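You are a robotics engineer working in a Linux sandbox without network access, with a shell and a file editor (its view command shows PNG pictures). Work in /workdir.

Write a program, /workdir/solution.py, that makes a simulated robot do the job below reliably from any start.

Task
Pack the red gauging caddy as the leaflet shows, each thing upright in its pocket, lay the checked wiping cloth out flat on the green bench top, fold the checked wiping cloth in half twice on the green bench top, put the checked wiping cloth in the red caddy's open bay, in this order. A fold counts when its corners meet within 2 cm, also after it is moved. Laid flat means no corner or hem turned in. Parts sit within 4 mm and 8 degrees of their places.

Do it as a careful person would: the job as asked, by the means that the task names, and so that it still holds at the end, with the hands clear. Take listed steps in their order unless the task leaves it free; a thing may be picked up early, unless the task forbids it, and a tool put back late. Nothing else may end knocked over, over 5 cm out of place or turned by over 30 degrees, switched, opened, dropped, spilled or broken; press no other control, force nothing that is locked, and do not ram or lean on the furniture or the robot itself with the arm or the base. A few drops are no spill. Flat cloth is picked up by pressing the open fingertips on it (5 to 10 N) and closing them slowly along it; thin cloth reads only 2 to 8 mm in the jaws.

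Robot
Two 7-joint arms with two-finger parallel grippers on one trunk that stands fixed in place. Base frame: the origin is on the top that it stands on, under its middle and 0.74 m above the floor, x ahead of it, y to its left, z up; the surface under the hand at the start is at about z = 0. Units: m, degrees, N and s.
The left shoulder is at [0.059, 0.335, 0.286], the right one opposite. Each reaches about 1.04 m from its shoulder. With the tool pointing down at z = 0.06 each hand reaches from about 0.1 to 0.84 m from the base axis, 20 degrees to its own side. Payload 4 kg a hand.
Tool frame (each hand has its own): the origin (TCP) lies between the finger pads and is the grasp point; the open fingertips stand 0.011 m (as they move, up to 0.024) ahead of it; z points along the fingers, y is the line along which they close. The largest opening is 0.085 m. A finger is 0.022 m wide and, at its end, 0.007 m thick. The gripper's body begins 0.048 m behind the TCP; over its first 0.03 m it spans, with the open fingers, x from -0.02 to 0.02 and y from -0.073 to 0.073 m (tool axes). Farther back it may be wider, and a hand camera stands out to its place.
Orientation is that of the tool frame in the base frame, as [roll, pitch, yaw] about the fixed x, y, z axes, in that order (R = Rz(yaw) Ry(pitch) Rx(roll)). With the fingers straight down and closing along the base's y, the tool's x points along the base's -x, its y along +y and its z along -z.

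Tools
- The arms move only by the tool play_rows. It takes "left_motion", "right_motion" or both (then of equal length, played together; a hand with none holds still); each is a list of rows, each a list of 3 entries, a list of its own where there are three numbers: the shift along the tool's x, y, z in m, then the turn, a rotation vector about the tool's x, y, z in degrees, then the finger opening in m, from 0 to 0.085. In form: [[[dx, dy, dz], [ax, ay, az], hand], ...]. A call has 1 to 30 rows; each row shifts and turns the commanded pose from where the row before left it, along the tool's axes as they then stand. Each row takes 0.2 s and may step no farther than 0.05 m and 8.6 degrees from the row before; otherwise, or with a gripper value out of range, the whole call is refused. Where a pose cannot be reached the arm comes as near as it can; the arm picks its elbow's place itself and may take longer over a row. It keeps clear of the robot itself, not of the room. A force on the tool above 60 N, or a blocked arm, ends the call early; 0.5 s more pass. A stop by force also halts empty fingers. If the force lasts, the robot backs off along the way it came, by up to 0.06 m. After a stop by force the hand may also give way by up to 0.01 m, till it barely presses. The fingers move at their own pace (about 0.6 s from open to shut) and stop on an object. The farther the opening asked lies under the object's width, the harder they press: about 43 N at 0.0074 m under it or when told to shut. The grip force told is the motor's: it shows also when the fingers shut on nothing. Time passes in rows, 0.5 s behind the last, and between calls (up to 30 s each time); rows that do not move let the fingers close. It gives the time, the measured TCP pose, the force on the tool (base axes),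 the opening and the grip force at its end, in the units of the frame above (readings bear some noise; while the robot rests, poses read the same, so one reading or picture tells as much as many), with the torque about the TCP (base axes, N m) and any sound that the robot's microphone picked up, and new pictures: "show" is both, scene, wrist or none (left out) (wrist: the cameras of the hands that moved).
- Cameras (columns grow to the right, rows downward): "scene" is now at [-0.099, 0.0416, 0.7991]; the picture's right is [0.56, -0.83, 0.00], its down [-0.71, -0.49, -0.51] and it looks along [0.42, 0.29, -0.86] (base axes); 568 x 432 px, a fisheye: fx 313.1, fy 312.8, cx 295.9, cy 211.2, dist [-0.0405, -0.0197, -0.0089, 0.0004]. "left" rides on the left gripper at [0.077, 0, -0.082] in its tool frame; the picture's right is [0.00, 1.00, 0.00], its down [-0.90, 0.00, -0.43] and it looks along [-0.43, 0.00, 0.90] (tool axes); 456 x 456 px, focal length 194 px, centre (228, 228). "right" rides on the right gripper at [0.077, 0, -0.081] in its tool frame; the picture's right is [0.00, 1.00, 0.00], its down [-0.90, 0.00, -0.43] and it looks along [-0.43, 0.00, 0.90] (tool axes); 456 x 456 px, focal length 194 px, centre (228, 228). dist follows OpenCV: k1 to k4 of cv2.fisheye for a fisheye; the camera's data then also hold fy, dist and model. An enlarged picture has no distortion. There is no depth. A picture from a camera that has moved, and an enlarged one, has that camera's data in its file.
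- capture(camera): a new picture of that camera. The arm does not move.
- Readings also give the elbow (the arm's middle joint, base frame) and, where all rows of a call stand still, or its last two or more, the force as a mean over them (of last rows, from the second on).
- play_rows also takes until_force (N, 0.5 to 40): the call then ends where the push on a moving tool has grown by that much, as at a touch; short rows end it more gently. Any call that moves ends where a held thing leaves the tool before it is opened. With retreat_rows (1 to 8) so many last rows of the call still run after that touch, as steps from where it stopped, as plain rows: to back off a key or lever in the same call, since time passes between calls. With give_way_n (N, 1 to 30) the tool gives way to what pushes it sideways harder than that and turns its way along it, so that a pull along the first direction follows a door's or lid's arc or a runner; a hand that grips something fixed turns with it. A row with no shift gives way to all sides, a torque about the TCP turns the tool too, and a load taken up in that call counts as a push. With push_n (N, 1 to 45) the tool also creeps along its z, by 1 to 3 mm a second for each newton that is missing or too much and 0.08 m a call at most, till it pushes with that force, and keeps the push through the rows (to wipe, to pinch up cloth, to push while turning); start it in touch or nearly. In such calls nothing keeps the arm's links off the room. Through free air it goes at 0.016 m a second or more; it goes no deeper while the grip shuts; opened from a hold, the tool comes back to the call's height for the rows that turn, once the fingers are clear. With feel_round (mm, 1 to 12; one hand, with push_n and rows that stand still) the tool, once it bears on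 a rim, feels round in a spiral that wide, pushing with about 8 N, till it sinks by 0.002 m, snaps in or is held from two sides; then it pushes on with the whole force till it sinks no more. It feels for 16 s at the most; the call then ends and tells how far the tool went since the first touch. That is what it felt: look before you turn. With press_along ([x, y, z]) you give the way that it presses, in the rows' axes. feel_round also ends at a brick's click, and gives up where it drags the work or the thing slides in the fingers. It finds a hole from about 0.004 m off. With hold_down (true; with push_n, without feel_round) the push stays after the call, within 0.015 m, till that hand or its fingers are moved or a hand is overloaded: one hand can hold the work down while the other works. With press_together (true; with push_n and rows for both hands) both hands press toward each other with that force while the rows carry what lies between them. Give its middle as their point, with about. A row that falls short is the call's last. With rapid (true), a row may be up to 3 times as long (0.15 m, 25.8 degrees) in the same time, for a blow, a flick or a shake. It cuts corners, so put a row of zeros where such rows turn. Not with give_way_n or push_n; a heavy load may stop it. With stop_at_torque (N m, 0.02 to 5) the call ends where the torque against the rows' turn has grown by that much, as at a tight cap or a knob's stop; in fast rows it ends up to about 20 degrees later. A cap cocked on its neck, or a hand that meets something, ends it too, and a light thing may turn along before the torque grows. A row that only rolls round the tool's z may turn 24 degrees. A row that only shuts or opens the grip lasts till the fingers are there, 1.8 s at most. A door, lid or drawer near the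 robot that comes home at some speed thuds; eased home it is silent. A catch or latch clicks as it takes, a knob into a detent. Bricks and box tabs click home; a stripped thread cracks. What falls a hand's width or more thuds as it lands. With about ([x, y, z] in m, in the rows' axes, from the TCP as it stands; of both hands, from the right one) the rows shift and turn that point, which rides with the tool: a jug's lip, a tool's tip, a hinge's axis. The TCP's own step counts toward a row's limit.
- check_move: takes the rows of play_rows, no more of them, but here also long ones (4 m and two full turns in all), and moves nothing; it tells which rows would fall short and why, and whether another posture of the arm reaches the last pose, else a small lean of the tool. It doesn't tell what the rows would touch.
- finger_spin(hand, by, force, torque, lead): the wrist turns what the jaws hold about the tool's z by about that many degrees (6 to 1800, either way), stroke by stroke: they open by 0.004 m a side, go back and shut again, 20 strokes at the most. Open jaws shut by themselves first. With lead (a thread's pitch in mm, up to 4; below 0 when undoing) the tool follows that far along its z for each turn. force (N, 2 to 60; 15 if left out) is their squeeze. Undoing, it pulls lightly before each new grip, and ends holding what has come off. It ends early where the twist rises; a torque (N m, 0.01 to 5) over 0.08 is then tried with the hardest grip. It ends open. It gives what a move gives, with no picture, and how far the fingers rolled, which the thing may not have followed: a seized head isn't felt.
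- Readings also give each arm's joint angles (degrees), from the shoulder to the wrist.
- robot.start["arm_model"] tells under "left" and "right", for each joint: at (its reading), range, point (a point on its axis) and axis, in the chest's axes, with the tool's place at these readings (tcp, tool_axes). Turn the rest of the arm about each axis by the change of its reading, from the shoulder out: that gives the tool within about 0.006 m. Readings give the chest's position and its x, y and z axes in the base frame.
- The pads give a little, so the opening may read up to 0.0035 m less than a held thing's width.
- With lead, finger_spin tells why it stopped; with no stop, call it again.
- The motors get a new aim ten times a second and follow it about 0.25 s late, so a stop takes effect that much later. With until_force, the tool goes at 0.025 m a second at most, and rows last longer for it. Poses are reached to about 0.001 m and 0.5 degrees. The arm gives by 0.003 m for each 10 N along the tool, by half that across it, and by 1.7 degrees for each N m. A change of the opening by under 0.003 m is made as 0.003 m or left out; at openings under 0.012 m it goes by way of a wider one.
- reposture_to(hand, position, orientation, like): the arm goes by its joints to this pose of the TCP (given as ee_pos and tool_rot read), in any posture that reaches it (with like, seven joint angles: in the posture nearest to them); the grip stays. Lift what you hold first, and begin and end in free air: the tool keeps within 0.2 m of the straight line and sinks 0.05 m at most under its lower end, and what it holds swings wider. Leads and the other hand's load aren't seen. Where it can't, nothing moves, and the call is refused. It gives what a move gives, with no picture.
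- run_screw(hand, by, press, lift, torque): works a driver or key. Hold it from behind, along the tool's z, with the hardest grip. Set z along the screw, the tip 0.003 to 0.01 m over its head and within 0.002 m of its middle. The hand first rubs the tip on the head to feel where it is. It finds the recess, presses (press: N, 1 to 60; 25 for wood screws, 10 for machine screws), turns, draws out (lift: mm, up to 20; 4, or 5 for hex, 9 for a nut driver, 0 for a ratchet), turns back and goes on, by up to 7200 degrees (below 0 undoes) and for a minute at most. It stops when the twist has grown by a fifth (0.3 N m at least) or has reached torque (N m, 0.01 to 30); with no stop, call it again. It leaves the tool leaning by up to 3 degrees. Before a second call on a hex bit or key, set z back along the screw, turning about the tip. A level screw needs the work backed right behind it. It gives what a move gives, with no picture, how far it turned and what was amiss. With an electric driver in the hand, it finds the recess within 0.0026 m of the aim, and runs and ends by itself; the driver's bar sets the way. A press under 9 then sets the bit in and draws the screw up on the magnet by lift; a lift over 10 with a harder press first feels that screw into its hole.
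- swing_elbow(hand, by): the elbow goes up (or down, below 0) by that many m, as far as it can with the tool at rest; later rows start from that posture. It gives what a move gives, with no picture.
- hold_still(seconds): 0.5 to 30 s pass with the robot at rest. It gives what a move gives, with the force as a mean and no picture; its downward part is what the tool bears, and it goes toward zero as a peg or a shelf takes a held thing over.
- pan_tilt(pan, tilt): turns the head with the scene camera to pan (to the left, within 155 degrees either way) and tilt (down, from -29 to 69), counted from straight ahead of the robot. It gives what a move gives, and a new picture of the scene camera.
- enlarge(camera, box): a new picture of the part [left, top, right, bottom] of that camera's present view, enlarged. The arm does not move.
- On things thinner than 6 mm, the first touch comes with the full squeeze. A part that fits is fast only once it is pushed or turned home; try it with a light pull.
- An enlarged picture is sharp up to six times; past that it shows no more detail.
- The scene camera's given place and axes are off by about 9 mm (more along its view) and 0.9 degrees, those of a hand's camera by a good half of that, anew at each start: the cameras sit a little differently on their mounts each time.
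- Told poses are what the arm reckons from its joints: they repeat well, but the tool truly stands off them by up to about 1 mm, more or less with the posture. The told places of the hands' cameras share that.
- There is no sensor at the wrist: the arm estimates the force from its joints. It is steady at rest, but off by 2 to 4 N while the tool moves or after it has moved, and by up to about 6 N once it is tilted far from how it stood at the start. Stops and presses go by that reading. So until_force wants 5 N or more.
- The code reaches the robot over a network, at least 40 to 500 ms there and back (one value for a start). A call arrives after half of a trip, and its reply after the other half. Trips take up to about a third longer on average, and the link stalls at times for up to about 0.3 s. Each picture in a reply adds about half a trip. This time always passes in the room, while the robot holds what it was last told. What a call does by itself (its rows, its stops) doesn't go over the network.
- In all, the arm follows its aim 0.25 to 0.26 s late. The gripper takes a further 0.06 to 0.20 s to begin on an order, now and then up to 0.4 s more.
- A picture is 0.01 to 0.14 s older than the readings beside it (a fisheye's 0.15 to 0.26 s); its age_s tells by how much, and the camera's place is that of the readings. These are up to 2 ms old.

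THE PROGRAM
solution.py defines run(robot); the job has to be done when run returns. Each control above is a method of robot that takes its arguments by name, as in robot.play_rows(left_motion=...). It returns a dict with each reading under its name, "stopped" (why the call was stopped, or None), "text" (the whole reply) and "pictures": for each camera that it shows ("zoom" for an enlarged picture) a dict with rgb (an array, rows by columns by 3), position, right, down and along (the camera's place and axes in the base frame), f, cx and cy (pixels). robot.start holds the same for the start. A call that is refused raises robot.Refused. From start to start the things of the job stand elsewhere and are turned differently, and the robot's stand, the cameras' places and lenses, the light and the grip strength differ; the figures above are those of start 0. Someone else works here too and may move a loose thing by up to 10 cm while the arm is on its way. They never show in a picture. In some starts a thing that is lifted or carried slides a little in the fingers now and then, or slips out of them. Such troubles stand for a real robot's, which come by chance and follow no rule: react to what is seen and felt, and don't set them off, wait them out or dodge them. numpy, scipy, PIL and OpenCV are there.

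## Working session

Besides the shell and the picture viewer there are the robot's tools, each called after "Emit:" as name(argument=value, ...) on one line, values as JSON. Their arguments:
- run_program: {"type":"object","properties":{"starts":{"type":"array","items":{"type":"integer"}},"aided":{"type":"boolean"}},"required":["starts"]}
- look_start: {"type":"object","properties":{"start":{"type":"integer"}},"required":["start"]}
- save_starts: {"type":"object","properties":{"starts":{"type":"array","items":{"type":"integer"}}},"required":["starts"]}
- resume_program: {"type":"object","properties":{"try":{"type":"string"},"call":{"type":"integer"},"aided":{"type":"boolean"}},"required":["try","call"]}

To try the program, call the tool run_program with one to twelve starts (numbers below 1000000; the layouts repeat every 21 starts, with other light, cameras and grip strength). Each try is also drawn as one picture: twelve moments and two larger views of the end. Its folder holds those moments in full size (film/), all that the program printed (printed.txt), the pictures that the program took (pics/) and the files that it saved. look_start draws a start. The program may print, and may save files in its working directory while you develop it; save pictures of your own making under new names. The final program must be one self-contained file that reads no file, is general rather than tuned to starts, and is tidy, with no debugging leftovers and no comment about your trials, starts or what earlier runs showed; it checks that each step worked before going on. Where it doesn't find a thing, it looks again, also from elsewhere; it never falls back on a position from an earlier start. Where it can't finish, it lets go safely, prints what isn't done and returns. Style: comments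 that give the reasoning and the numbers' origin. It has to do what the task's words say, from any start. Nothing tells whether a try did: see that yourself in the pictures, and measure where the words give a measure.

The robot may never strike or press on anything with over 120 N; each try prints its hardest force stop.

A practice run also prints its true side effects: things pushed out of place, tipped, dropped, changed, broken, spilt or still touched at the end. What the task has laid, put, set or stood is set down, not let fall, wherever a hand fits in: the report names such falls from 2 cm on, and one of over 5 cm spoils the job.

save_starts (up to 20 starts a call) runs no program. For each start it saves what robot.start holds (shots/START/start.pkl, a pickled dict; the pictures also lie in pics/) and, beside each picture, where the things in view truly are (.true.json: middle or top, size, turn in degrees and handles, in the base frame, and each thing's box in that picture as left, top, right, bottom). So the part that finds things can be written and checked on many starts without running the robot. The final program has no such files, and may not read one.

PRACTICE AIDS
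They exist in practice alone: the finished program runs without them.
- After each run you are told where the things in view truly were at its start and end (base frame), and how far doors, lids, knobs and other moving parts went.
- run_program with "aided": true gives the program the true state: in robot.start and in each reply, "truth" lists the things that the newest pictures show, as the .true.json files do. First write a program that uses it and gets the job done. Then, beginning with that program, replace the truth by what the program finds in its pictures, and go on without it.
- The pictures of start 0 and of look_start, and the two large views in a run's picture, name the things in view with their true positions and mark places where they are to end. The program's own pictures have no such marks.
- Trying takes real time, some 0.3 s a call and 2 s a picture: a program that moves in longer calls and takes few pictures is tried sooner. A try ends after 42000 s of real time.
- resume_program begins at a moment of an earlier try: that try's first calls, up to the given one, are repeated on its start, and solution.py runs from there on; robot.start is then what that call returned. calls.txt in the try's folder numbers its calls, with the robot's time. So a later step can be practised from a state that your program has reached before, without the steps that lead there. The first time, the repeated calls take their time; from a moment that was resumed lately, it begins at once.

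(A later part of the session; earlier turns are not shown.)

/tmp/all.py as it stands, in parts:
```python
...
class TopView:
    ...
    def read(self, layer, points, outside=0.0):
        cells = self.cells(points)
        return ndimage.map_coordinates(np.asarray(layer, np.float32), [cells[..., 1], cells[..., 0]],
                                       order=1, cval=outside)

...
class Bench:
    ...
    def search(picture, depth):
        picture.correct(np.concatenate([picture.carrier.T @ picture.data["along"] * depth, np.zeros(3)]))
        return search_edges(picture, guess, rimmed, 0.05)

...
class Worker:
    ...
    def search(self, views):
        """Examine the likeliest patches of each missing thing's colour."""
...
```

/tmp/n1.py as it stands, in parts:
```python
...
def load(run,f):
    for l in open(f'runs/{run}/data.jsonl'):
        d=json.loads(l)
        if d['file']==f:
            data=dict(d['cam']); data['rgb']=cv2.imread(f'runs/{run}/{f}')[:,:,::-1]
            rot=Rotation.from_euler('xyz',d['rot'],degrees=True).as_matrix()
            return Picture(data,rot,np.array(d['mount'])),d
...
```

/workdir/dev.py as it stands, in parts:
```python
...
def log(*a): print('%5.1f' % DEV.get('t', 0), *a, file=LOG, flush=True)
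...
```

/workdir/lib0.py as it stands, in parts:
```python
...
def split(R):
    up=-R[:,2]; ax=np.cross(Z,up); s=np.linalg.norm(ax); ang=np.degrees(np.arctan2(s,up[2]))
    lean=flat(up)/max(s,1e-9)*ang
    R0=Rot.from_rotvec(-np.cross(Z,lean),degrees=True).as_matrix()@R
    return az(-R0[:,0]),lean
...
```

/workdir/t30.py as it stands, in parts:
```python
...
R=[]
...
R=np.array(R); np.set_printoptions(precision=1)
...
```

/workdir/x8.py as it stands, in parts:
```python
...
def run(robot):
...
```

```bash
cd /workdir && python - <<'E'
import subprocess,numpy as np
np.set_printoptions(precision=1,suppress=True,linewidth=200)
RS={}
for b in ('056','058'):
    subprocess.run(['python','t30.py',b],capture_output=True); R=RS[b]=np.load('/tmp/R.npy')
    print(b,'F2 a',R[:,0,:,0].mean(0),'b',R[:,0,:,1].mean(0),'| bay a',R[:,2,:,0].mean(0),'b',R[:,2,:,1].mean(0),'z',R[:,2,:,2].mean(0))
    print('   std F2 a',R[:,0,:,0].std(0),'b',R[:,0,:,1].std(0))
def spread(c): return np.linalg.norm(c[...,:,None,:]-c[...,None,:,:],axis=-1).max((-1,-2))
# move the top pair (0,3) in a,b ; 056 shifted to the 058 frame by the measured mean difference
top=np.array([1,0,0,1.])
d=lambda R:(R[:,0][:,[0,3]].mean(1)-R[:,0][:,[1,2]].mean(1)).mean(0)[:2]
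print('top-bottom',d(RS['056']),d(RS['058']))
A=RS['056'].copy(); A[...,:2]+=top[:,None]*(d(RS['058'])-d(RS['056'])); R=np.vstack([A,RS['058']])
for da in (-4,-2,0,2,4):
    row=[]
    for db in (-5,-4,-3,-2,-1,0,1):
        X=R.copy(); X[...,:2]+=top[:,None]*[da,db]; s=spread(X)
        row.append('%4.1f/%4.1f %4.1f/%4.1f'%(s[:,:2].max(1).mean(),s[:,:2].max(),s[:,2].mean(),s[:,2].max()))
    print(da,' | '.join(row))
E
```

```text
056 F2 a [-3.4 -1.9  4.3  1. ] b [-4.3 -1.7  6.2 -0.2] | bay a [-5.3 -0.5  4.8  1. ] b [ 0.1 -6.6  4.4  2.1] z [-2.8  3.8  0.4 -1.4]
   std F2 a [1.5 1.3 1.  1.2] b [1.7 1.2 1.3 1.3]
058 F2 a [-0.7 -4.5  2.2  3. ] b [-3.3 -2.7  5.8  0.1] | bay a [-3.1 -2.7  2.4  3.3] b [ 0.5 -8.6  5.2  2.9] z [-2.5  4.  -0.2 -1.2]
   std F2 a [1.5 1.5 1.3 0.9] b [1.8 1.6 1.4 1.7]
top-bottom [-2.4 -4.5] [ 2.2 -3.1]
-4 16.8/22.0 15.0/19.0 | 16.0/21.1 14.8/18.5 | 15.3/20.3 14.7/18.1 | 14.6/19.5 14.7/17.8 | 14.0/18.7 14.8/17.5 | 13.5/17.9 15.0/18.1 | 13.1/17.4 15.3/19.0
-2 16.0/21.0 14.7/17.3 | 15.2/20.1 14.6/17.3 | 14.5/19.2 14.5/17.3 | 13.8/18.4 14.5/17.3 | 13.2/17.5 14.6/17.3 | 12.8/16.7 14.8/18.3 | 12.4/15.9 15.2/19.2
0 15.5/20.3 14.5/17.3 | 14.7/19.3 14.4/17.3 | 14.0/18.4 14.4/17.3 | 13.3/17.5 14.4/17.3 | 12.8/16.6 14.5/17.8 | 12.4/15.7 14.9/18.7 | 12.1/14.8 15.3/19.6
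2 15.3/20.5 14.4/17.3 | 14.5/19.5 14.4/17.3 | 13.8/18.6 14.4/17.3 | 13.3/17.7 14.6/17.6 | 12.8/16.8 14.9/18.5 | 12.5/15.9 15.3/19.3 | 12.4/15.1 15.8/20.2
4 15.5/20.9 14.6/17.3 | 14.8/19.9 14.6/17.3 | 14.2/19.1 14.8/17.7 | 13.8/18.2 15.1/18.5 | 13.6/17.3 15.5/19.3 | 13.5/16.4 16.0/20.1 | 13.5/16.3 16.7/21.0
```

```bash
cd /workdir && diff src_056/p6.py src/p6.py; for s in 165 167 168 169 174 175; do echo "== $s"; W=190 ./pl.sh 058 $s 'DROPPED|TRUE|examine|stand_up|set_down|PACKFAIL|F-stop|force|SHORT' | head -34; done
```

```text
201c201
<         end = lying - spine * 0.003 - inward * (SIDE - length(start - lying) + 0.004)
---
>         end = lying - spine * 0.004 - inward * (SIDE - length(start - lying))
251a252,253
>         # Where red blends into green there is a thin grey line, which is no cloth.
>         cloth = view.opened(cloth, 0.008)
== 165
 80.8 #55 left 410.8,327.7,72.5 w 45.1 F [0. 0. 2.5] F-stop r3
 96.7 TRUE bottle tilt 90 -18.0,105.0,23.0
 98.0 TRUE bottle tilt 90 -18.0,105.0,23.0
 99.8 TRUE bottle tilt 90 -18.0,105.0,23.0
 99.8 set_down 42.8,156.7,65.9 heading 120 lean 15 [ 24. -10. -50. 116. -11. 85. -11.]
106.1 TRUE bottle tilt 90 -18.0,105.0,23.0
106.1 TRUE bottle tilt 90 -18.0,105.0,23.0
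106.1 TRUE bottle tilt 90 -18.0,105.0,23.0
106.1 TRUE bottle tilt 90 -18.0,105.0,23.0
106.1 TRUE bottle tilt 90 -18.0,105.0,23.0
106.1 TRUE bottle tilt 90 -18.0,105.0,23.0
106.1 TRUE bottle tilt 90 -18.0,105.0,23.0
106.1 TRUE bottle tilt 90 -18.0,105.0,23.0
106.1 TRUE bottle tilt 90 -18.0,105.0,23.0
106.1 TRUE bottle tilt 90 -18.0,105.0,23.0
106.1 TRUE bottle tilt 90 -18.0,105.0,23.0
117.4 TRUE bottle tilt 90 -18.0,105.0,23.0
122.0 TRUE bottle tilt 90 -18.0,105.0,23.0
122.0 TRUE bottle tilt 90 -18.0,105.0,23.0
122.0 TRUE bottle tilt 90 -18.0,105.0,23.0
124.6 TRUE bottle tilt 90 -18.0,105.0,23.0
124.6 TRUE bottle tilt 90 -18.0,105.0,23.0
124.6 TRUE bottle tilt 90 -18.0,105.0,23.0
124.6 examine dip bottle -18.9,103.9,0.0 True dip bottle/F0 (-21.0,101.5,0.0 y222.0) err 0.6,-0.3,0.0 tilt 90 yaw 133.0
131.7 TRUE bottle tilt 90 -18.0,105.0,23.0
134.6 TRUE bottle tilt 90 -18.0,105.0,23.0
134.6 TRUE bottle tilt 90 -18.0,105.0,23.0
140.1 TRUE bottle tilt 90 -18.0,105.0,23.0
141.5 TRUE bottle tilt 90 -18.0,105.0,23.0
143.9 TRUE bottle tilt 90 -18.0,105.0,23.0
145.6 TRUE bottle tilt 90 -17.0,105.0,23.0
147.3 TRUE bottle tilt 90 -18.0,105.0,133.0
148.1 TRUE bottle tilt 90 -18.0,105.0,133.0
151.9 TRUE bottle tilt 90 279.0,-114.0,133.0
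== 167
 85.0 #55 left 411.2,328.6,72.1 w 45.6 F [-0.7 0.6 0.8] F-stop r3
110.1 #73 left 368.0,284.8,71.5 w 46.1 F [-0.3 -0.3 1.2] F-stop r3
132.6 #91 left 309.4,232.7,63.0 w 60.1 F [-0.8 0.9 0.3] F-stop r3
150.1 TRUE water paste tub 211.0,217.0,136.0 > 153.0,203.0,19.0 tilt 89 yaw -112.0 foot -0.006
151.2 TRUE water paste tub 153.0,203.0,19.0 > 146.0,184.0,19.0 tilt 89 yaw -111.0 foot -0.003
152.6 DROPPED water paste tub 5 310.7,282.3,193.9
155.6 set_down 212.9,214.5,58.7 heading 120 lean 15 [ -9. 6. -28. 108. 7. 80. 15.]
173.4 examine water paste tub 149.2,183.4,0.0 True water paste tub/F0 (148.5,184.2,0.0 y-20.6) err 0.1,1.1,0.5 tilt 89 yaw -111.0
196.1 TRUE water paste tub 146.0,184.0,19.0 > 147.0,184.0,128.0 tilt 89 yaw -111.0 foot 0.105
196.8 TRUE water paste tub 147.0,184.0,128.0 > 147.0,185.0,136.0 tilt 89 yaw -111.0 foot 0.113
206.1 TRUE water paste tub 329.0,-116.0,134.0 > 329.0,-117.0,26.0 tilt 0 yaw -160.0 foot 0.0
206.1 #138 left 323.7,-107.3,36.7 w 37.9 F [1.9 1.5 1.8] F-stop r6
209.5 set_down 323.3,-106.9,36.7 heading 120 lean 50 [ 47. 30. -14. 138. -7. -37. 11.]
227.8 examine water paste tub 328.5,-115.8,0.0 True water paste tub (330.4,-117.5,0.0 y0.0) err 1.4,-0.5,0.0 tilt 0 yaw -160.0
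227.8 stand_up <water paste tub 148.5,184.2> [] -> True
261.7 #164 left 360.2,382.3,64.0 w 38.8 F [-0.9 1. 1.8] F-stop r3
286.2 #182 left 323.6,345.7,91.2 w 32.1 F [ 0.9 1.2 -0.1] F-stop r2
295.2 TRUE fuel paste tub 324.0,346.0,60.0 > 324.0,344.0,38.0 tilt 4 yaw -23.0 foot 0.008
320.6 #201 left 292.1,319.7,82.9 w 22.0 F [-1.4 2.6 -2.3] F-stop r3
345.8 #219 left 262.8,285.3,103.1 w 31.2 F [0.4 1.6 1.5] F-stop r3
363.8 TRUE cased thermometer 117.0,-17.0,182.0 > 222.0,49.0,69.0 tilt 1 yaw -93.0 foot 0.001
366.4 DROPPED cased thermometer 6 258.2,89.6,247.2
369.9 set_down 116.9,-17.1,136.2 heading 150 lean 0 [ 15. 1. -35. 100. 1. 79. -53.]
383.6 SHORT right -55.2,-437.6,348.6 [50.0, 46.7, 15.8, 2.3, -11.7, 72.8, 0.2]
390.3 SHORT right -57.8,-437.2,350.7 [50.1, 46.7, 5.9, 2.3, -1.3, 72.7, -0.2]
392.0 SHORT right -76.1,-416.9,347.7 [50.2, 47.0, 6.5, 2.1, -2.0, 72.7, -0.4]
398.8 SHORT right -73.6,-421.6,348.9 [49.6, 46.5, 8.1, 2.7, -4.4, 72.7, -6.7]
400.6 SHORT right -29.8,-444.0,345.2 [49.9, 46.9, 9.1, 2.5, -4.8, 72.8, -6.6]
407.4 SHORT right -35.5,-440.8,348.9 [50.7, 46.8, 12.0, 2.1, -7.1, 73.0, 6.4]
413.8 examine cased thermometer 628.9,667.1,0.0 False
420.1 examine cased thermometer 43.9,401.6,0.0 False
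427.2 examine cased thermometer 684.6,634.8,0.0 False
499.7 examine cased thermometer 418.4,114.9,0.0 False
502.6 SHORT right -266.5,-447.5,100.2 [51.5, 54.4, 7.8, 7.8, -7.4, 117.9, 1.0]
== 168
 81.1 #53 left 411.7,327.3,77.4 w 46.1 F [ 2.6 -0.4 0.7] F-stop r3
106.5 #71 left 368.5,283.8,72.5 w 46.1 F [0.7 1.2 2.8] F-stop r3
124.5 TRUE dip tape 52.0,214.0,143.0 > 131.0,250.0,12.0 tilt 90 yaw -108.0 foot 0.0
127.2 DROPPED dip tape 6 199.0,169.2,174.9
130.4 set_down 59.5,211.5,61.4 heading 161 lean 40 [ 27. 21. -21. 103. -1. 95. -14.]
151.2 examine dip tape 162.3,257.6,0.0 True dip tape/F0 (147.4,252.7,0.0 y187.8) err 19.6,3.1,0.0 tilt 90 yaw -108.0
158.7 TRUE leaflet 519.0,106.0,133.0 > 591.0,61.0,143.0 tilt 9 yaw -135.0 foot -0.003
158.7 examine dip weight 683.3,41.5,0.0 False
164.0 TRUE leaflet 591.0,61.0,143.0 > 576.0,76.0,133.0 tilt 0 yaw -135.0 foot 0.0
164.0 SHORT left 2.0,-16.1,7.7 [12.7, -14.2, -19.0, 123.6, -4.9, 70.7, 5.0]
174.1 examine dip weight 165.7,255.8,0.0 False
261.5 SHORT left 13.1,4.0,20.6 [-57.6, 20.1, 1.4, 68.2, 1.0, 90.8, -0.2]
271.7 SHORT right -15.9,29.0,22.0 [42.5, 41.8, 17.7, 49.9, -9.3, 81.6, 66.4]
278.6 SHORT right 11.0,-5.4,1.7 [56.7, 14.9, 21.6, 54.8, -16.8, 37.4, 9.0]
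289.5 #151 left 600.2,54.2,271.1 w 85.3 F [-1.2 2.8 2. ] r30: the force on the tool passed its limit 
289.5 examine dip weight 614.3,-46.5,0.0 False
294.7 SHORT left 1.1,4.1,8.5 [17.3, -15.7, -19.5, 124.4, -4.7, 72.1, 12.4]
294.7 examine dip weight 151.5,238.0,0.0 False
300.3 TRUE leaflet 576.0,76.0,133.0 > 593.0,63.0,143.0 tilt 9 yaw -135.0 foot -0.003
300.3 SHORT left -10.3,0.9,16.0 [12.4, 29.8, -17.9, 86.1, 11.2, 35.2, -34.3]
301.6 TRUE leaflet 593.0,63.0,143.0 > 576.0,79.0,133.0 tilt 0 yaw -135.0 foot 0.0
301.6 SHORT left -0.6,7.8,-35.3 [15.4, 29.1, -16.1, 71.1, 10.8, 56.3, -33.8]
312.4 TRUE leaflet 576.0,79.0,133.0 > 589.0,59.0,143.0 tilt 9 yaw -135.0 foot -0.003
312.4 SHORT left 0.7,14.8,15.6 [11.5, 30.1, -16.9, 85.4, 10.5, 35.3, -35.6]
314.5 SHORT left -30.5,-7.6,3.3 [21.5, 29.5, -6.8, 83.6, 6.9, 42.8, -62.1]
316.3 TRUE leaflet 589.0,59.0,143.0 > 572.0,75.0,133.0 tilt 0 yaw -135.0 foot 0.0
317.9 #163 left 635.9,75.5,285.8 w 84.7 F [1.4 0.7 2.4] r5: the force on the tool passed its limit a
322.5 TRUE leaflet 572.0,75.0,133.0 > 545.0,104.0,133.0 tilt 0 yaw -136.0 foot 0.0
322.5 SHORT left 6.7,33.6,16.2 [7.4, 33.9, -33.2, 79.5, 26.0, 47.5, 39.1]
335.1 TRUE leaflet 545.0,104.0,133.0 > 505.0,-2.0,151.0 tilt 13 yaw -137.0 foot 0.0
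335.1 SHORT left 6.5,36.0,12.7 [10.1, 33.3, -30.9, 80.7, 29.2, 47.0, 36.2]
341.6 SHORT left 62.4,-7.3,-8.8 [-53.6, 25.0, -1.4, 66.3, 1.8, 90.5, -2.1]
349.1 TRUE leaflet 505.0,-2.0,151.0 > 560.0,73.0,134.0 tilt 1 yaw -134.0 foot 0.0
349.1 SHORT right -16.1,21.4,30.5 [31.5, 32.8, -7.7, 70.3, 12.8, 57.1, 78.4]
== 169
 86.6 TRUE bottle tilt 90 365.0,154.0,23.0
 87.8 TRUE bottle tilt 90 365.0,154.0,23.0
 89.5 TRUE bottle tilt 90 365.0,154.0,23.0
 89.5 DROPPED dip bottle 3 359.0,180.1,176.1
 91.2 TRUE bottle tilt 90 365.0,154.0,23.0
 93.3 TRUE bottle tilt 90 365.0,154.0,23.0
 93.3 set_down 310.3,119.4,63.8 heading 135 lean 0 [ 15. 6. -13. 103. 1. 71. 2.]
 98.5 TRUE bottle tilt 90 365.0,154.0,23.0
 98.5 TRUE bottle tilt 90 365.0,154.0,23.0
 98.5 TRUE bottle tilt 90 365.0,154.0,23.0
 98.5 TRUE bottle tilt 90 365.0,154.0,23.0
 98.5 TRUE bottle tilt 90 365.0,154.0,23.0
 98.5 TRUE bottle tilt 90 365.0,154.0,23.0
 98.5 TRUE bottle tilt 90 365.0,154.0,23.0
 98.5 TRUE bottle tilt 90 365.0,154.0,23.0
 98.5 TRUE bottle tilt 90 365.0,154.0,23.0
 98.5 TRUE bottle tilt 90 365.0,154.0,23.0
 98.5 TRUE bottle tilt 90 365.0,154.0,23.0
113.4 TRUE bottle tilt 90 365.0,154.0,23.0
113.4 TRUE bottle tilt 90 365.0,154.0,23.0
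113.4 TRUE bottle tilt 90 365.0,154.0,23.0
117.1 TRUE bottle tilt 90 365.0,154.0,23.0
117.1 TRUE bottle tilt 90 365.0,154.0,23.0
117.1 TRUE bottle tilt 90 365.0,154.0,23.0
117.1 examine dip bottle 330.1,183.1,0.0 True dip bottle/F0 (365.6,158.1,0.0 y88.0) err 0.5,-0.6,0.0 tilt 90 yaw -4.0
122.7 TRUE bottle tilt 90 365.0,154.0,23.0
122.7 TRUE bottle tilt 90 365.0,154.0,23.0
122.7 TRUE bottle tilt 90 365.0,154.0,23.0
125.8 TRUE bottle tilt 90 365.0,154.0,23.0
129.2 TRUE bottle tilt 90 365.0,154.0,23.0
131.1 TRUE bottle tilt 90 365.0,154.0,23.0
133.2 TRUE bottle tilt 90 365.0,154.0,23.0
137.7 TRUE bottle tilt 90 365.0,154.0,23.0
137.7 TRUE bottle tilt 90 365.0,154.0,23.0
== 174
 74.2 DROPPED dip bottle 5 283.6,104.3,175.9
 77.5 set_down 160.1,46.3,63.8 heading 105 lean 0 [ 23. 3. -24. 106. 2. 71. 2.]
 94.8 examine dip bottle 228.1,72.2,0.0 True dip bottle (229.8,71.2,0.0 y0.0) err 1.8,0.2,-0.5 tilt 0 yaw 156.0
115.6 #78 left 410.9,327.9,95.8 w 45.1 F [-3.7 -0.4 -0.5] F-stop r2
142.6 #97 left 368.9,284.2,71.7 w 45.1 F [ 1. -1.6 0.9] F-stop r3
166.2 #115 left 310.6,232.4,62.8 w 60.5 F [-0.1 -1.3 -1.8] F-stop r3
194.1 #133 left 361.3,382.3,64.6 w 38.7 F [-0.8 -1. 1.3] F-stop r3
210.2 TRUE fuel paste tub 225.0,205.0,139.0 > 287.0,187.0,16.0 tilt 89 yaw 41.0 foot -0.006
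210.2 TRUE dip weight 274.0,163.0,44.0 > 270.0,163.0,44.0 tilt 1 yaw 33.0 foot 0.0
212.7 DROPPED fuel paste tub 6 280.3,254.1,174.4
216.1 set_down 228.4,203.7,61.3 heading 150 lean 15 [ 3. -0. -10. 117. -4. 72. -27.]
233.6 examine fuel paste tub 287.2,190.8,0.0 True fuel paste tub/F0 (286.1,189.7,0.0 y129.5) err 0.9,0.4,0.5 tilt 89 yaw 41.0
239.2 PACKFAIL the fallen fuel paste tub cannot be reached
247.8 #176 left 484.5,622.5,12.2 w 85.1 F [-0.9 -0.5 -1.2] F-stop r1
260.1 #184 left 581.7,623.3,25.8 w 32.0 F [ 0.6 -1.3 0.7] F-stop r1
279.1 #192 left 587.4,459.2,26.2 w 11.5 F [-1.3 -0.1 1.5] F-stop r1
305.4 #209 left 340.9,550.1,24.2 w 39.7 F [-0.1 -0.8 1.4] F-stop r1
315.5 #217 left 471.2,652.5,12.3 w 85.1 F [ 1.1 -1.4 0.4] F-stop r1
328.1 #228 left 545.4,749.7,25.2 w 38.4 F [ 0.2 -0.2 0.8] F-stop r1
341.2 #237 right 400.4,507.1,24.9 w 38.4 F [-0.9 0.5 0.5] F-stop r1
352.1 SHORT2 right -0.5,-1.4,-8.0 [ 65. 58. 14. 53. -15. 27. 3.] None
381.8 #252 left 505.3,593.9,13.1 w 85.1 F [ 0.1 -0.9 1.6] F-stop r1
420.6 #270 left 473.3,569.8,15.1 w 85.1 F [-0.5 -0.6 1.8] F-stop r1
== 175
 96.1 #54 left 412.2,328.5,72.0 w 46.0 F [ 0.4 -0.6 0.6] F-stop r3
128.1 #72 left 368.4,284.9,72.3 w 46.0 F [-0.6 -1.8 2. ] F-stop r3
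163.5 #91 right 310.1,232.0,63.7 w 60.1 F [ 0.7 1.1 -1. ] F-stop r3
197.5 #110 left 363.2,387.8,67.0 w 38.5 F [-0.9 -0.4 1.5] F-stop r3
219.3 TRUE fuel paste tub 170.0,-101.0,139.0 > 146.0,-146.0,16.0 tilt 89 yaw 155.0 foot -0.001
222.2 DROPPED fuel paste tub 3 208.4,-72.0,219.3
225.5 set_down 168.5,-100.1,59.3 heading 105 lean 0 [ 34. 26. -54. 85. 21. 80. -26.]
251.2 examine fuel paste tub 148.1,-148.8,0.0 True fuel paste tub/F0 (144.9,-147.9,0.0 y244.7) err 0.2,0.8,0.5 tilt 89 yaw 155.0
276.8 TRUE fuel paste tub 146.0,-146.0,16.0 > 146.0,-146.0,126.0 tilt 89 yaw 155.0 foot 0.108
280.9 TRUE fuel paste tub 146.0,-146.0,126.0 > 288.0,-129.0,125.0 tilt 89 yaw 90.0 foot 0.108
286.5 TRUE fuel paste tub 288.0,-129.0,125.0 > 287.0,-129.0,16.0 tilt 89 yaw 90.0 foot -0.001
286.5 #157 left 285.5,-128.9,26.0 w 31.7 F [-1.1 0. 1.3] F-stop r6
290.5 set_down 284.9,-127.9,25.8 heading -180 lean 0 [ 44. 40. -33. 86. 24. 61. -83.]
307.6 examine fuel paste tub 284.9,-127.9,0.0 True fuel paste tub/F0 (284.5,-131.5,0.0 y180.2) err 0.4,-0.5,0.5 tilt 89 yaw 90.0
307.6 stand_up <fuel paste tub 144.9,-147.9> [] -> True
334.0 TRUE fuel paste tub 287.0,-129.0,16.0 > 288.0,-132.0,126.0 tilt 89 yaw 90.0 foot 0.106
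335.2 TRUE fuel paste tub 288.0,-132.0,126.0 > 288.0,-132.0,144.0 tilt 89 yaw 90.0 foot 0.124
345.6 TRUE fuel paste tub 185.0,89.0,138.0 > 185.0,90.0,29.0 tilt 1 yaw -11.0 foot 0.0
345.6 #179 left 184.4,79.9,42.5 w 31.9 F [ 0.6 -2.2 1.8] F-stop r6
349.6 set_down 184.5,79.6,42.3 heading 90 lean 38 [ 37. 54. -66. 100. 36. 98. -28.]
369.3 examine fuel paste tub 184.5,88.5,0.0 True fuel paste tub (184.9,89.9,0.0 y0.0) err -0.1,-0.1,0.0 tilt 0 yaw -11.0
369.3 stand_up <fuel paste tub 284.5,-131.5> [] -> True
395.6 #203 left 324.1,345.2,67.6 w 32.3 F [-0.3 -1.5 2.2] F-stop r3
418.4 TRUE dip weight 193.0,207.0,155.0 > 303.0,303.0,45.0 tilt 90 yaw -67.0 foot 0.03
421.6 DROPPED dip weight 6 290.4,317.3,191.7
426.0 set_down 197.5,205.3,74.1 heading 150 lean 15 [-33. 3. -33. 108. -2. 84. -15.]
444.3 TRUE leaflet 484.0,115.0,133.0 > 479.0,36.0,133.0 tilt 0 yaw -136.0 foot 0.0
444.3 examine dip weight 658.0,49.9,0.0 False
452.1 SHORT left -1.4,-1.6,-10.7 [-67.6, 19.4, -9.2, 75.3, 2.4, 85.2, -2.0]
469.8 TRUE leaflet 479.0,36.0,133.0 > 494.0,120.0,133.0 tilt 0 yaw -126.0 foot 0.0
539.5 examine dip weight 679.7,56.9,0.0 False
625.2 TRUE leaflet 494.0,120.0,133.0 > 501.0,96.0,133.0 tilt 0 yaw -130.0 foot 0.0
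625.2 examine dip weight 576.3,69.2,0.0 False
718.3 examine dip weight 566.0,22.1,0.0 False
```

```bash
cd /workdir && sed -i 's/end = lying - spine \* 0.004 - inward \* (SIDE - length(start - lying))$/end = lying - spine * 0.003 - inward * (SIDE - length(start - lying) + 0.001)/' src/p6.py && grep -n "end = lying" src/p6.py; cp -r src src_058
python - <<'E'
import glob,re
n=0;tries=0
for f in sorted(glob.glob('/workdir/runs/0*/log.txt')):
    L=open(f).read()
    if 'put_in' not in L: continue
    tries+=1
    P=L.split('== spread')[0].split('\n')
    for i,l in enumerate(P):
        if 'left the' in l or 'left the t' in l or 'what it held' in l or re.search(r'stopped.*(held|slip)',l):
            pl=[x for x in P[:i] if ' take ' in x]
            ex=[x for x in P[i:] if 'examine' in x or ' survey' in x]
            print(f.split('/')[3],l[:75],'|',pl[-1][6:60] if pl else '','|',ex[0][6:90] if ex else '')
print(tries)
E
```

```text
201:        end = lying - spine * 0.003 - inward * (SIDE - length(start - lying) + 0.001)
026_start57  90.2    #48 left feel 409.2,327.1,74.2 w 45.5 F [-0.2 -0.4  0.9] stopped i | take <dip bottle 150.3,-138.8,0.0> G(left tip42 sl7 ti | 
026_start59 212.2    #90 right feel 366.8,277.9,73.9 w 46.1 F [-0.9 -0.2  0.4] stopped  | take <dip bottle 252.9,161.8,0.0> G(right tip42 sl7 ti | survey [('ometer', '0.7,0.8')] missing ['safety torch'] (528.4,150.5,0.0 y41.6)
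026_start59 296.9    #129 left feel 364.9,385.2,69.5 w 38.9 F [0.2 0.7 0.2] stopped in  | take <water paste tub 108.9,186.2,0.0> G(left tip36 sl | survey [('ometer', '0.7,0.8')] missing ['safety torch'] (528.4,150.5,0.0 y41.6)
026_start60 226.7    #89 right feel 307.9,231.7,70.5 w 24.2 F [-0.1  1.5 -0.5] stopped  | take <dip tape 124.4,216.7,0.0> G(right tip38 sl7 tilt | 
026_start60 269.8    #109 left feel 359.4,384.0,67.3 w 38.2 F [ 0.3 -0.3  0.8] stopped  | take <water paste tub 136.5,79.7,0.0> G(left tip36 sl7 | 
026_start61 122.8    #46 left feel 410.8,328.7,72.3 w 45.9 F [ 1.6 -1.1  0.9] stopped i | take <dip bottle 164.1,54.9,0.0> G(left tip42 sl7 tilt | survey [(' torch', '0.4,-2.1'), ('ometer', '1.0,-0.4')] missing [] (556.6,250.8,0.0 
026_start61 277.6    #105 left feel 363.6,381.6,69.1 w 38.8 F [ 0.  -0.1  0.8] stopped  | take <water paste tub 201.2,203.6,0.0> G(left tip36 sl | survey [(' torch', '0.4,-2.1'), ('ometer', '1.0,-0.4')] missing [] (556.6,250.8,0.0 
026_start61 338.3    #125 left feel 323.5,343.5,68.7 w 32.0 F [0.5 1.1 1.2] stopped in  | take <fuel paste tub 265.4,16.0,0.0> G(left tip37 sl7  | survey [(' torch', '0.4,-2.1'), ('ometer', '1.0,-0.4')] missing [] (556.6,250.8,0.0 
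026_start62 163.4    #71 right feel 411.2,322.8,74.1 w 45.1 F [-2.8 -0.3  0.9] stopped  | take <dip bottle 287.8,-87.9,0.0> G(right tip42 sl7 ti | survey [(' torch', '0.2,-0.4')] missing ['cased thermometer'] (550.0,135.0,0.0 y49.5
026_start62 198.9    #90 right feel 366.6,278.5,74.4 w 45.1 F [-1.7 -1.2 -0.5] stopped  | take <dip bottle 240.6,-32.4,0.0> G(right tip42 sl7 ti | survey [(' torch', '0.2,-0.4')] missing ['cased thermometer'] (550.0,135.0,0.0 y49.5
026_start62 338.8    #149 left feel 323.8,342.3,68.9 w 31.8 F [1.1 1.5 0.5] stopped in  | take <fuel paste tub 176.5,48.5,0.0> G(left tip37 sl7  | survey [(' torch', '0.2,-0.4')] missing ['cased thermometer'] (550.0,135.0,0.0 y49.5
026_start63 132.1    #63 left feel 368.3,282.6,72.5 w 45.5 F [-0.6  0.7 -1.4] stopped i | take <dip bottle 298.0,128.0,0.0> G(left tip42 sl7 til | survey [(' torch', '0.8,0.5'), ('ometer', '0.6,0.9')] missing [] (521.4,105.9,0.0 y3
026_start64  96.2    #45 left feel 410.3,327.8,72.0 w 45.4 F [-1.1  1.8  0.9] stopped i | take <dip bottle 310.3,119.0,0.0> G(left tip42 sl7 til | 
026_start64 130.0    #64 left feel 365.6,286.2,72.6 w 45.1 F [0.  1.1 2.3] stopped in r | take <dip bottle 178.7,-43.4,0.0> G(left tip42 sl7 til | 
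026_start64 167.8    #79 right  155.1,186.0,174.9 w 13.4 F [-1.   2.1  1.1] stopped in  | take <dip bottle 178.7,-43.4,0.0> G(left tip42 sl7 til | 
026_start65 178.4    #107 left feel 362.8,378.1,69.2 w 38.7 F [ 0.3  0.8 -0.6] stopped  | take <water paste tub 199.4,140.3,0.0> G(left tip36 sl | 
026_start65 234.0    #127 left feel 321.3,341.4,69.1 w 32.6 F [0.  0.  1.2] stopped in  | take <fuel paste tub 193.6,5.0,0.0> G(left tip37 sl7 t | 
026_start66 157.5    #78 right feel 363.9,280.4,74.2 w 45.9 F [-0.4 -0.1  1.1] stopped  | take <dip bottle 304.2,-62.6,0.0> G(right tip42 sl7 ti | 
026_start66 208.3    #99 right feel 307.4,228.1,70.8 w 24.0 F [ 0.3  1.6 -2. ] stopped  | take <dip tape 37.2,139.3,0.0> G(right tip38 sl7 tilt0 | 
026_start66 282.9    #138 left feel 322.2,345.2,73.6 w 32.1 F [-0.4  1.9  0.9] stopped  | take <fuel paste tub 137.7,120.0,0.0> G(left tip37 sl7 | 
026_start67 137.3    #64 left feel 370.4,284.7,74.2 w 45.7 F [1.5 1.4 0.3] stopped in r | take <dip bottle 188.7,162.3,0.0> G(left tip42 sl7 til | survey [(' torch', '1.0,2.4'), ('ometer', '-2.2,2.7')] missing [] (549.4,132.1,0.0 y
026_start67 260.2    #109 left feel 360.7,380.2,66.5 w 38.5 F [ 1.5  0.9 -0.8] stopped  | take <water paste tub 192.6,-85.7,0.0> G(left tip36 sl | survey [(' torch', '1.0,2.4'), ('ometer', '-2.2,2.7')] missing [] (549.4,132.1,0.0 y
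026_start68 362.8    #185 right  227.8,11.2,158.3 w 22.9 F [ 1.  -1.  -2.3] stopped in  | take <dip weight 192.8,180.2,0.0> G(left tip48 sl7 til | 
029_start84 138.9    #76 left  59.7,212.2,171.3 w 13.6 F [ 0.   1.9 -1.3] stopped in ro | take <dip bottle 243.6,79.6,0.0> G(left tip42 sl7 tilt | survey [(' torch', '1.6,1.0'), ('weight', '0.7,0.4'), ('te tub', '0.7,1.7'), ('te tu
029_start85 147.0    #79 right  237.9,216.6,163.6 w 52.0 F [ 0.  -0.2  0.2] stopped in  | take <dip tape 152.0,184.1,0.0> G(right tip36 sl7 tilt | survey [('te tub', '-0.9,1.3'), (' torch', '-3.5,2.4'), ('weight', '-0.2,2.3'), ('te
029_start86 201.0    #121 left feel 322.1,346.8,82.8 w 32.8 F [ 1.3 -1.5 -0.2] stopped  | take <fuel paste tub 194.4,3.7,0.0> G(left tip36 sl7 t | survey [('weight', '2.7,-0.2'), ('te tub', '2.0,-0.1'), (' torch', '2.6,-0.3'), ('om
029_start86 212.4    #122 left feel 321.4,346.7,81.9 w 32.8 F [ 0.5 -0.1  0.2] stopped  | take <fuel paste tub 194.4,3.7,0.0> G(left tip36 sl7 t | survey [('weight', '2.7,-0.2'), ('te tub', '2.0,-0.1'), (' torch', '2.6,-0.3'), ('om
029_start86 329.7    #196 right  119.6,-23.2,208.7 w 9.1 F [ 1.8 -0.4  0.4] stopped in  | take <safety torch 260.3,-27.1,0.0> G(right tip70 sl7  | survey [('ometer', '2.0,-0.9')] missing [] (492.4,112.7,0.0 y43.7)
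029_start91 149.7    #83 right feel 310.6,232.5,63.0 w 60.1 F [-2.3  1.4  0.4] stopped  | take <dip tape 146.9,112.8,0.0> G(right tip36 sl7 tilt | 
030_start101 451.5    #240 left  147.6,272.1,184.7 w 11.5 F [ 0.4  0.  -0.4] stopped in  | take <fuel paste tub 70.3,158.8,0.0> G(left tip36 sl7  | examine dip weight 143.0,218.5,0.0 True dip weight/F0 (142.2,216.9,0.0 y270.9) err 0
030_start101 609.1    #318 right  221.3,104.2,162.2 w 14.5 F [-3.3  1.6 -0.4] stopped in | take <dip weight 183.5,155.7,0.0> G(right tip2 sl8 til | examine dip weight 243.5,95.7,0.0 True dip weight/F0 (292.2,92.4,0.0 y39.3) err 0.8,
030_start88 131.0    #84 right feel 309.7,232.2,62.5 w 60.2 F [ 0.7 -0.9 -0.1] stopped  | take <dip tape -3.4,151.4,0.0> G(right tip36 sl7 tilt0 | examine water paste tub 209.7,-126.7,0.0 True water paste tub (208.6,-126.8,0.0 y0.0
030_start90 315.1    #183 left  383.7,-41.5,168.9 w 29.6 F [ 0.3 -1.1 -1. ] stopped in  | take <water paste tub 349.6,-94.5,0.0> G(left tip34 sl | examine water paste tub 362.4,-30.8,0.0 True water paste tub (362.5,-32.7,0.0 y0.0) 
030_start90 471.8    #287 left  116.1,-17.8,206.9 w 9.2 F [-0.3  0.  -1.4] stopped in r | take <safety torch 98.7,142.3,0.0> G(left tip70 sl7 ti | examine cased thermometer 115.2,-15.1,0.0 True cased thermometer (113.6,-17.2,4.0 y0
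030_start90 502.9    #308 left  116.2,-17.5,236.5 w 8.8 F [-0.2  0.7 -0.7] stopped in r | take <cased thermometer 116.1,-17.4,4.0> G(left tip108 | examine cased thermometer 166.9,48.8,0.0 True cased thermometer/F0 (158.4,52.2,0.0 y
030_start94 161.6    #84 left feel 311.0,232.3,63.1 w 60.1 F [-1.4 -1.8 -0.7] stopped i | take <dip tape 277.7,-58.4,0.0> G(left tip36 sl7 tilt0 | examine fuel paste tub -22.2,322.3,0.0 True fuel paste tub/F0 (-26.4,327.8,0.0 y137.
030_start97 263.6    #160 left  273.8,12.2,184.1 w 13.9 F [ 0.4 -0.8  1.4] stopped in r | take <fuel paste tub 108.2,201.0,0.0> G(left tip36 sl7 | examine dip weight 212.3,-49.9,0.0 True dip weight/F0 (207.6,-50.2,0.0 y225.4) err -
030_start97 366.4    #212 right  332.0,-22.9,184.9 w 13.7 F [ 0.3 -0.2  0.1] stopped in | take <dip weight 308.0,-111.2,0.0> G(right tip48 sl7 t | examine dip weight 253.1,-88.9,0.0 True dip weight/F0 (247.2,-88.8,0.0 y198.6) err -
030_start97 415.4    #242 left  238.4,-92.6,93.1 w 13.2 F [-0.3  0.8 -1.1] stopped in r | take <dip weight 308.0,-111.2,0.0> G(right tip48 sl7 t | examine dip weight 227.2,91.2,0.0 False
030_start98 103.3    #64 left feel 364.3,270.4,73.7 w 45.7 F [ 0.2 -1.   0.5] stopped i | take <dip bottle 106.4,243.7,0.0> G(left tip42 sl7 til | examine dip weight 211.6,16.7,0.0 True dip weight/F0 (209.2,15.3,0.0 y73.3) err -0.1
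036_start120 172.1    #92 left  60.9,174.7,142.4 w 51.5 F [ 2.   0.4 -1.6] stopped in ro | take <dip bottle 145.1,282.0,0.0> G(left tip42 sl7 til | examine dip tape 31.6,188.6,0.0 True dip tape/F0 (31.6,184.7,0.0 y195.5) err -0.3,0.
036_start120 465.2    #237 left  323.6,53.8,218.5 w 24.8 F [ 0.7 -0.3  0. ] stopped in r | take <fuel paste tub 252.0,-44.4,0.0> G(left tip36 sl7 | examine fuel paste tub 254.5,-39.6,0.0 True fuel paste tub/F0 (257.5,-41.0,0.0 y226.
036_start120 597.0    #296 left feel 323.7,343.2,67.2 w 32.0 F [-1.3  1.1 -0.9] stopped  | take <fuel paste tub 277.9,-180.5,0.0> G(left tip36 sl | 
036_start122 194.2    #128 left feel 323.1,344.1,67.0 w 32.3 F [-0.3 -0.4  1.3] stopped  | take <fuel paste tub 191.1,122.5,0.0> G(left tip36 sl7 | 
051_start141 105.3    #67 left feel 365.6,275.1,73.2 w 45.2 F [-0.3  0.5  2. ] stopped i | take <dip bottle 146.6,281.8,0.0> G(left tip42 sl7 til | 
051_start141 132.6    #86 left feel 306.1,228.0,65.2 w 60.1 F [-0.8  0.2 -1.9] stopped i | take <dip tape 56.9,176.2,0.0> G(left tip36 sl7 tilt-4 | 
051_start141 192.3    #123 left feel 322.6,343.9,66.9 w 32.8 F [ 1.4  0.6 -0.3] stopped  | take <fuel paste tub 253.1,-44.2,0.0> G(left tip36 sl7 | 
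051_start142 164.9    #88 left feel 303.3,226.6,68.8 w 60.1 F [ 0.7 -0.4 -1.8] stopped i | take <dip tape 140.5,283.9,0.0> G(left tip36 sl7 tilt- | 
051_start142 210.4    #108 left feel 360.6,386.4,68.5 w 38.3 F [-0.6 -1.  -0.8] stopped  | take <water paste tub 84.6,142.7,0.0> G(left tip34 sl7 | 
051_start146 187.2    #141 left  212.6,245.4,188.0 w 11.6 F [-1.   0.3 -0.6] stopped in  | take <dip weight 125.8,237.1,0.0> G(left tip48 sl7 til | examine dip weight 195.7,129.1,0.0 True dip weight/F0 (194.0,128.9,0.0 y323.1) err 0
051_start146 272.3    #192 right  250.0,-169.0,139.7 w 14.4 F [-0.4 -0.7 -0.4] stopped i | take <dip weight 194.0,128.9,0.0> G(left tip2 sl8 tilt | examine dip weight 255.7,-169.0,0.0 True dip weight (253.8,-171.2,0.0 y0.0) err -0.2
051_start147 179.3    #114 left  218.4,-86.8,147.5 w 31.5 F [ 0.3 -0.4 -0.3] stopped in  | take <dip tape 51.0,214.2,0.0> G(right tip36 sl7 tilt4 | examine water paste tub 215.8,-82.0,0.0 True water paste tub (218.2,-81.1,0.0 y0.0) 
051_start148 224.2    #164 left feel 264.3,286.2,103.8 w 31.1 F [ 0.1 -1.1  0. ] stopped | take <safety torch 179.4,99.7,0.0> G(left tip70 sl7 ti | 
051_start151 199.7    #125 left feel 323.7,344.8,67.4 w 32.6 F [-0.7 -0.6  1.2] stopped  | take <fuel paste tub 182.5,45.6,0.0> G(left tip36 sl7  | 
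051_start151 255.7    #162 left feel 266.2,286.9,103.0 w 31.7 F [-2.6 -0.4  0.2] stopped | take <safety torch 113.9,245.6,0.0> G(left tip70 sl7 t | 
056_start152 118.9    #84 right  93.4,79.8,165.4 w 50.3 F [0.  0.5 0.3] stopped in row 6 | take <dip bottle 46.4,226.9,0.0> G(left tip42 sl7 tilt | examine dip tape 117.7,73.1,0.0 True dip tape/F0 (114.7,73.7,0.0 y303.2) err -0.1,0.
056_start152 300.1    #161 left  360.2,72.1,166.8 w 52.2 F [ 0.4 -1.5 -0.2] stopped in r | take <dip tape 395.2,-47.5,0.0> G(left tip36 sl7 tilt0 | examine dip tape 426.2,48.2,0.0 False
056_start154 134.8    #91 right feel 309.2,232.2,63.4 w 60.0 F [ 1.  -1.3 -1. ] stopped  | take <dip tape 147.0,112.2,0.0> G(right tip36 sl7 tilt | examine water paste tub 145.7,255.7,0.0 True water paste tub (144.6,254.6,0.0 y0.0) 
056_start154 227.4    #147 left feel 323.5,343.8,67.5 w 32.4 F [1.1 2.4 1.2] stopped in  | take <fuel paste tub 166.5,-99.4,0.0> G(left tip36 sl7 | 
056_start155 201.5    #127 left feel 321.8,344.0,66.9 w 31.9 F [ 0.6 -0.7 -1.9] stopped  | take <fuel paste tub 167.4,83.7,0.0> G(left tip36 sl7  | 
056_start156 200.5    #121 left  249.0,118.2,194.7 w 23.1 F [ 0.2 -2.2 -0.8] stopped in  | take <fuel paste tub 169.6,57.4,0.0> G(left tip36 sl7  | examine fuel paste tub 159.6,76.2,0.0 True fuel paste tub/F0 (159.3,75.7,0.0 y156.7)
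056_start157 207.5    #130 left feel 327.0,351.0,68.8 w 32.3 F [-0.2 -1.4  0.5] stopped  | take <fuel paste tub -3.2,276.5,0.0> G(left tip36 sl7  | 
056_start158 127.7    #72 left feel 364.9,277.2,75.6 w 45.5 F [-0.9 -1.1  0.1] stopped i | take <dip bottle 32.1,99.5,0.0> G(left tip42 sl7 tilt2 | 
056_start158 215.0    #114 left feel 362.6,386.3,66.5 w 38.3 F [-0.4  1.2 -1.6] stopped  | take <water paste tub 117.1,222.7,0.0> G(left tip34 sl | 
056_start162 187.3    #128 left feel 324.0,343.9,67.0 w 32.9 F [ 1.  -1.5  2.2] stopped  | take <fuel paste tub 252.6,-43.3,0.0> G(left tip36 sl7 | 
058_start164 204.2    #137 left feel 360.5,385.9,67.0 w 38.4 F [ 1.1 -0.8  1.3] stopped  | take <water paste tub 110.6,207.8,0.0> G(left tip34 sl | examine safety torch 81.6,-191.4,0.0 True safety torch/F0 (82.0,-191.2,0.0 y224.1) e
058_start164 230.8    #156 left feel 323.1,343.5,68.1 w 32.4 F [-0.3  1.1  1.3] stopped  | take <fuel paste tub 190.7,123.6,0.0> G(left tip36 sl7 | examine safety torch 81.6,-191.4,0.0 True safety torch/F0 (82.0,-191.2,0.0 y224.1) e
058_start164 374.0    #243 left  260.7,-94.0,166.1 w 19.2 F [0.5 0.7 1. ] stopped in row | take <safety torch 260.8,-90.0,0.0> G(left tip2 sl8 ti | examine safety torch 240.8,-230.0,0.0 False
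058_start164 374.6    #244 left  260.8,-93.9,165.9 w 18.7 F [0.4 0.7 1. ] stopped in row | take <safety torch 260.8,-90.0,0.0> G(left tip2 sl8 ti | examine safety torch 240.8,-230.0,0.0 False
058_start164 505.2    #320 right  119.6,-19.6,228.1 w 10.0 F [-0.7  1.3 -1.8] stopped in | take <safety torch 241.7,-194.6,0.0> G(right tip70 sl7 | examine cased thermometer 117.0,-17.1,0.0 True cased thermometer (115.7,-16.0,4.0 y0
058_start165  96.7    #68 left  41.8,156.3,175.8 w 37.4 F [ 0.5 -0.2  1.3] stopped in ro | take <dip bottle 192.3,-89.3,0.0> G(left tip42 sl7 til | examine dip bottle -18.9,103.9,0.0 True dip bottle/F0 (-21.0,101.5,0.0 y222.0) err 0
058_start165 280.8    #162 right  200.3,228.1,171.3 w 52.9 F [ 0.7 -2.6  0.4] stopped in | take <dip tape 124.5,217.5,0.0> G(right tip36 sl7 tilt | examine dip tape 237.6,167.9,0.0 True dip tape/F1 (236.9,166.8,0.0 y172.0) err -1.0,
058_start165 325.8    #187 right  219.7,-133.2,145.3 w 56.2 F [0.7 0.  1.2] stopped in r | take <dip tape 236.9,166.8,0.0> G(right tip16 sl8 tilt | examine dip tape 216.9,-133.2,0.0 True dip tape/F0 (188.2,-145.1,0.0 y189.6) err 0.4
058_start165 542.0    #300 left feel 321.7,344.1,67.7 w 32.9 F [0.6 0.5 2.3] stopped in  | take <fuel paste tub 234.3,12.6,0.0> G(left tip36 sl7  | examine dip weight 634.8,122.8,0.0 False
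058_start166 471.2    #268 left feel 324.0,344.4,66.8 w 32.8 F [ 0.3 -1.4 -0.1] stopped  | take <fuel paste tub 256.4,-173.0,0.0> G(left tip36 sl | 
058_start167 295.2    #183 left feel 323.7,341.7,67.9 w 32.1 F [-0.5  0.7  1. ] stopped  | take <fuel paste tub 176.9,50.2,0.0> G(left tip36 sl7  | examine cased thermometer 628.9,667.1,0.0 False
058_start168 861.1    #387 left feel 309.5,234.8,89.4 w 60.0 F [0.1 1.4 1.2] stopped in  | take <dip tape 327.3,-188.3,0.0> G(left tip36 sl7 tilt | examine dip tape 324.0,-185.9,0.0 True dip tape (328.9,-188.6,0.0 y0.1) err 0.9,-0.6
058_start168 962.2    #434 left feel 306.7,229.9,64.8 w 60.0 F [1.1 0.  3.5] stopped in  | take <dip tape 327.7,-188.9,0.0> G(left tip36 sl7 tilt | 
058_start169 356.5    #184 left feel 325.5,352.5,69.0 w 32.8 F [ 0.7 -0.4  1.3] stopped  | take <fuel paste tub 38.9,239.6,0.0> G(left tip36 sl7  | examine dip weight 221.3,110.4,0.0 True dip weight/F0 (216.9,111.3,0.0 y247.1) err -
058_start169 435.7    #229 left  271.2,-10.0,136.3 w 14.1 F [-0.4  0.3  0.1] stopped in  | take <dip weight 216.9,111.3,0.0> G(left tip2 sl8 tilt | examine dip weight 276.9,-28.7,0.0 True dip weight/F0 (259.1,0.2,0.0 y130.7) err 0.0
058_start169 611.7    #294 right  314.5,211.2,190.5 w 14.4 F [1.1 0.5 1.2] stopped in ro | take <dip weight 258.6,-242.2,0.0> G(right tip48 sl7 t | examine dip weight 726.1,76.2,0.0 False
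058_start170 121.0    #73 left feel 366.5,282.2,76.2 w 45.3 F [-0.4 -0.9  0.7] stopped i | take <dip bottle 100.1,235.6,0.0> G(left tip42 sl7 til | examine dip tape 111.7,209.5,0.0 True dip tape/F1 (110.8,209.4,0.0 y162.3) err -2.2,
058_start170 222.3    #129 left  173.9,35.0,152.4 w 15.6 F [-0.3  1.6 -0.7] stopped in r | take <dip tape 110.8,209.4,0.0> G(left tip16 sl8 tilt2 | examine dip tape 210.8,-130.6,0.0 False
058_start170 528.8    #259 left feel 322.1,343.7,67.0 w 32.4 F [-0.4  1.6  1.2] stopped  | take <fuel paste tub 192.6,6.1,0.0> G(left tip36 sl7 t | examine safety torch 261.4,-25.2,0.0 True safety torch (262.3,-23.8,0.0 y0.0) err 0.
058_start170 634.5    #318 right  261.0,-27.4,164.0 w 24.0 F [ 0.7  0.2 -1.2] stopped in | take <safety torch 260.4,-27.7,0.0> G(right tip70 sl7  | examine safety torch 260.3,-24.9,0.0 True safety torch (261.5,-23.6,0.0 y0.0) err 0.
058_start174 119.0    #79 left feel 408.7,328.1,71.8 w 45.1 F [-1.  -0.9  0.3] stopped i | take <dip bottle 229.0,75.2,0.0> G(left tip42 sl7 tilt | examine fuel paste tub 287.2,190.8,0.0 True fuel paste tub/F0 (286.1,189.7,0.0 y129.
75
```

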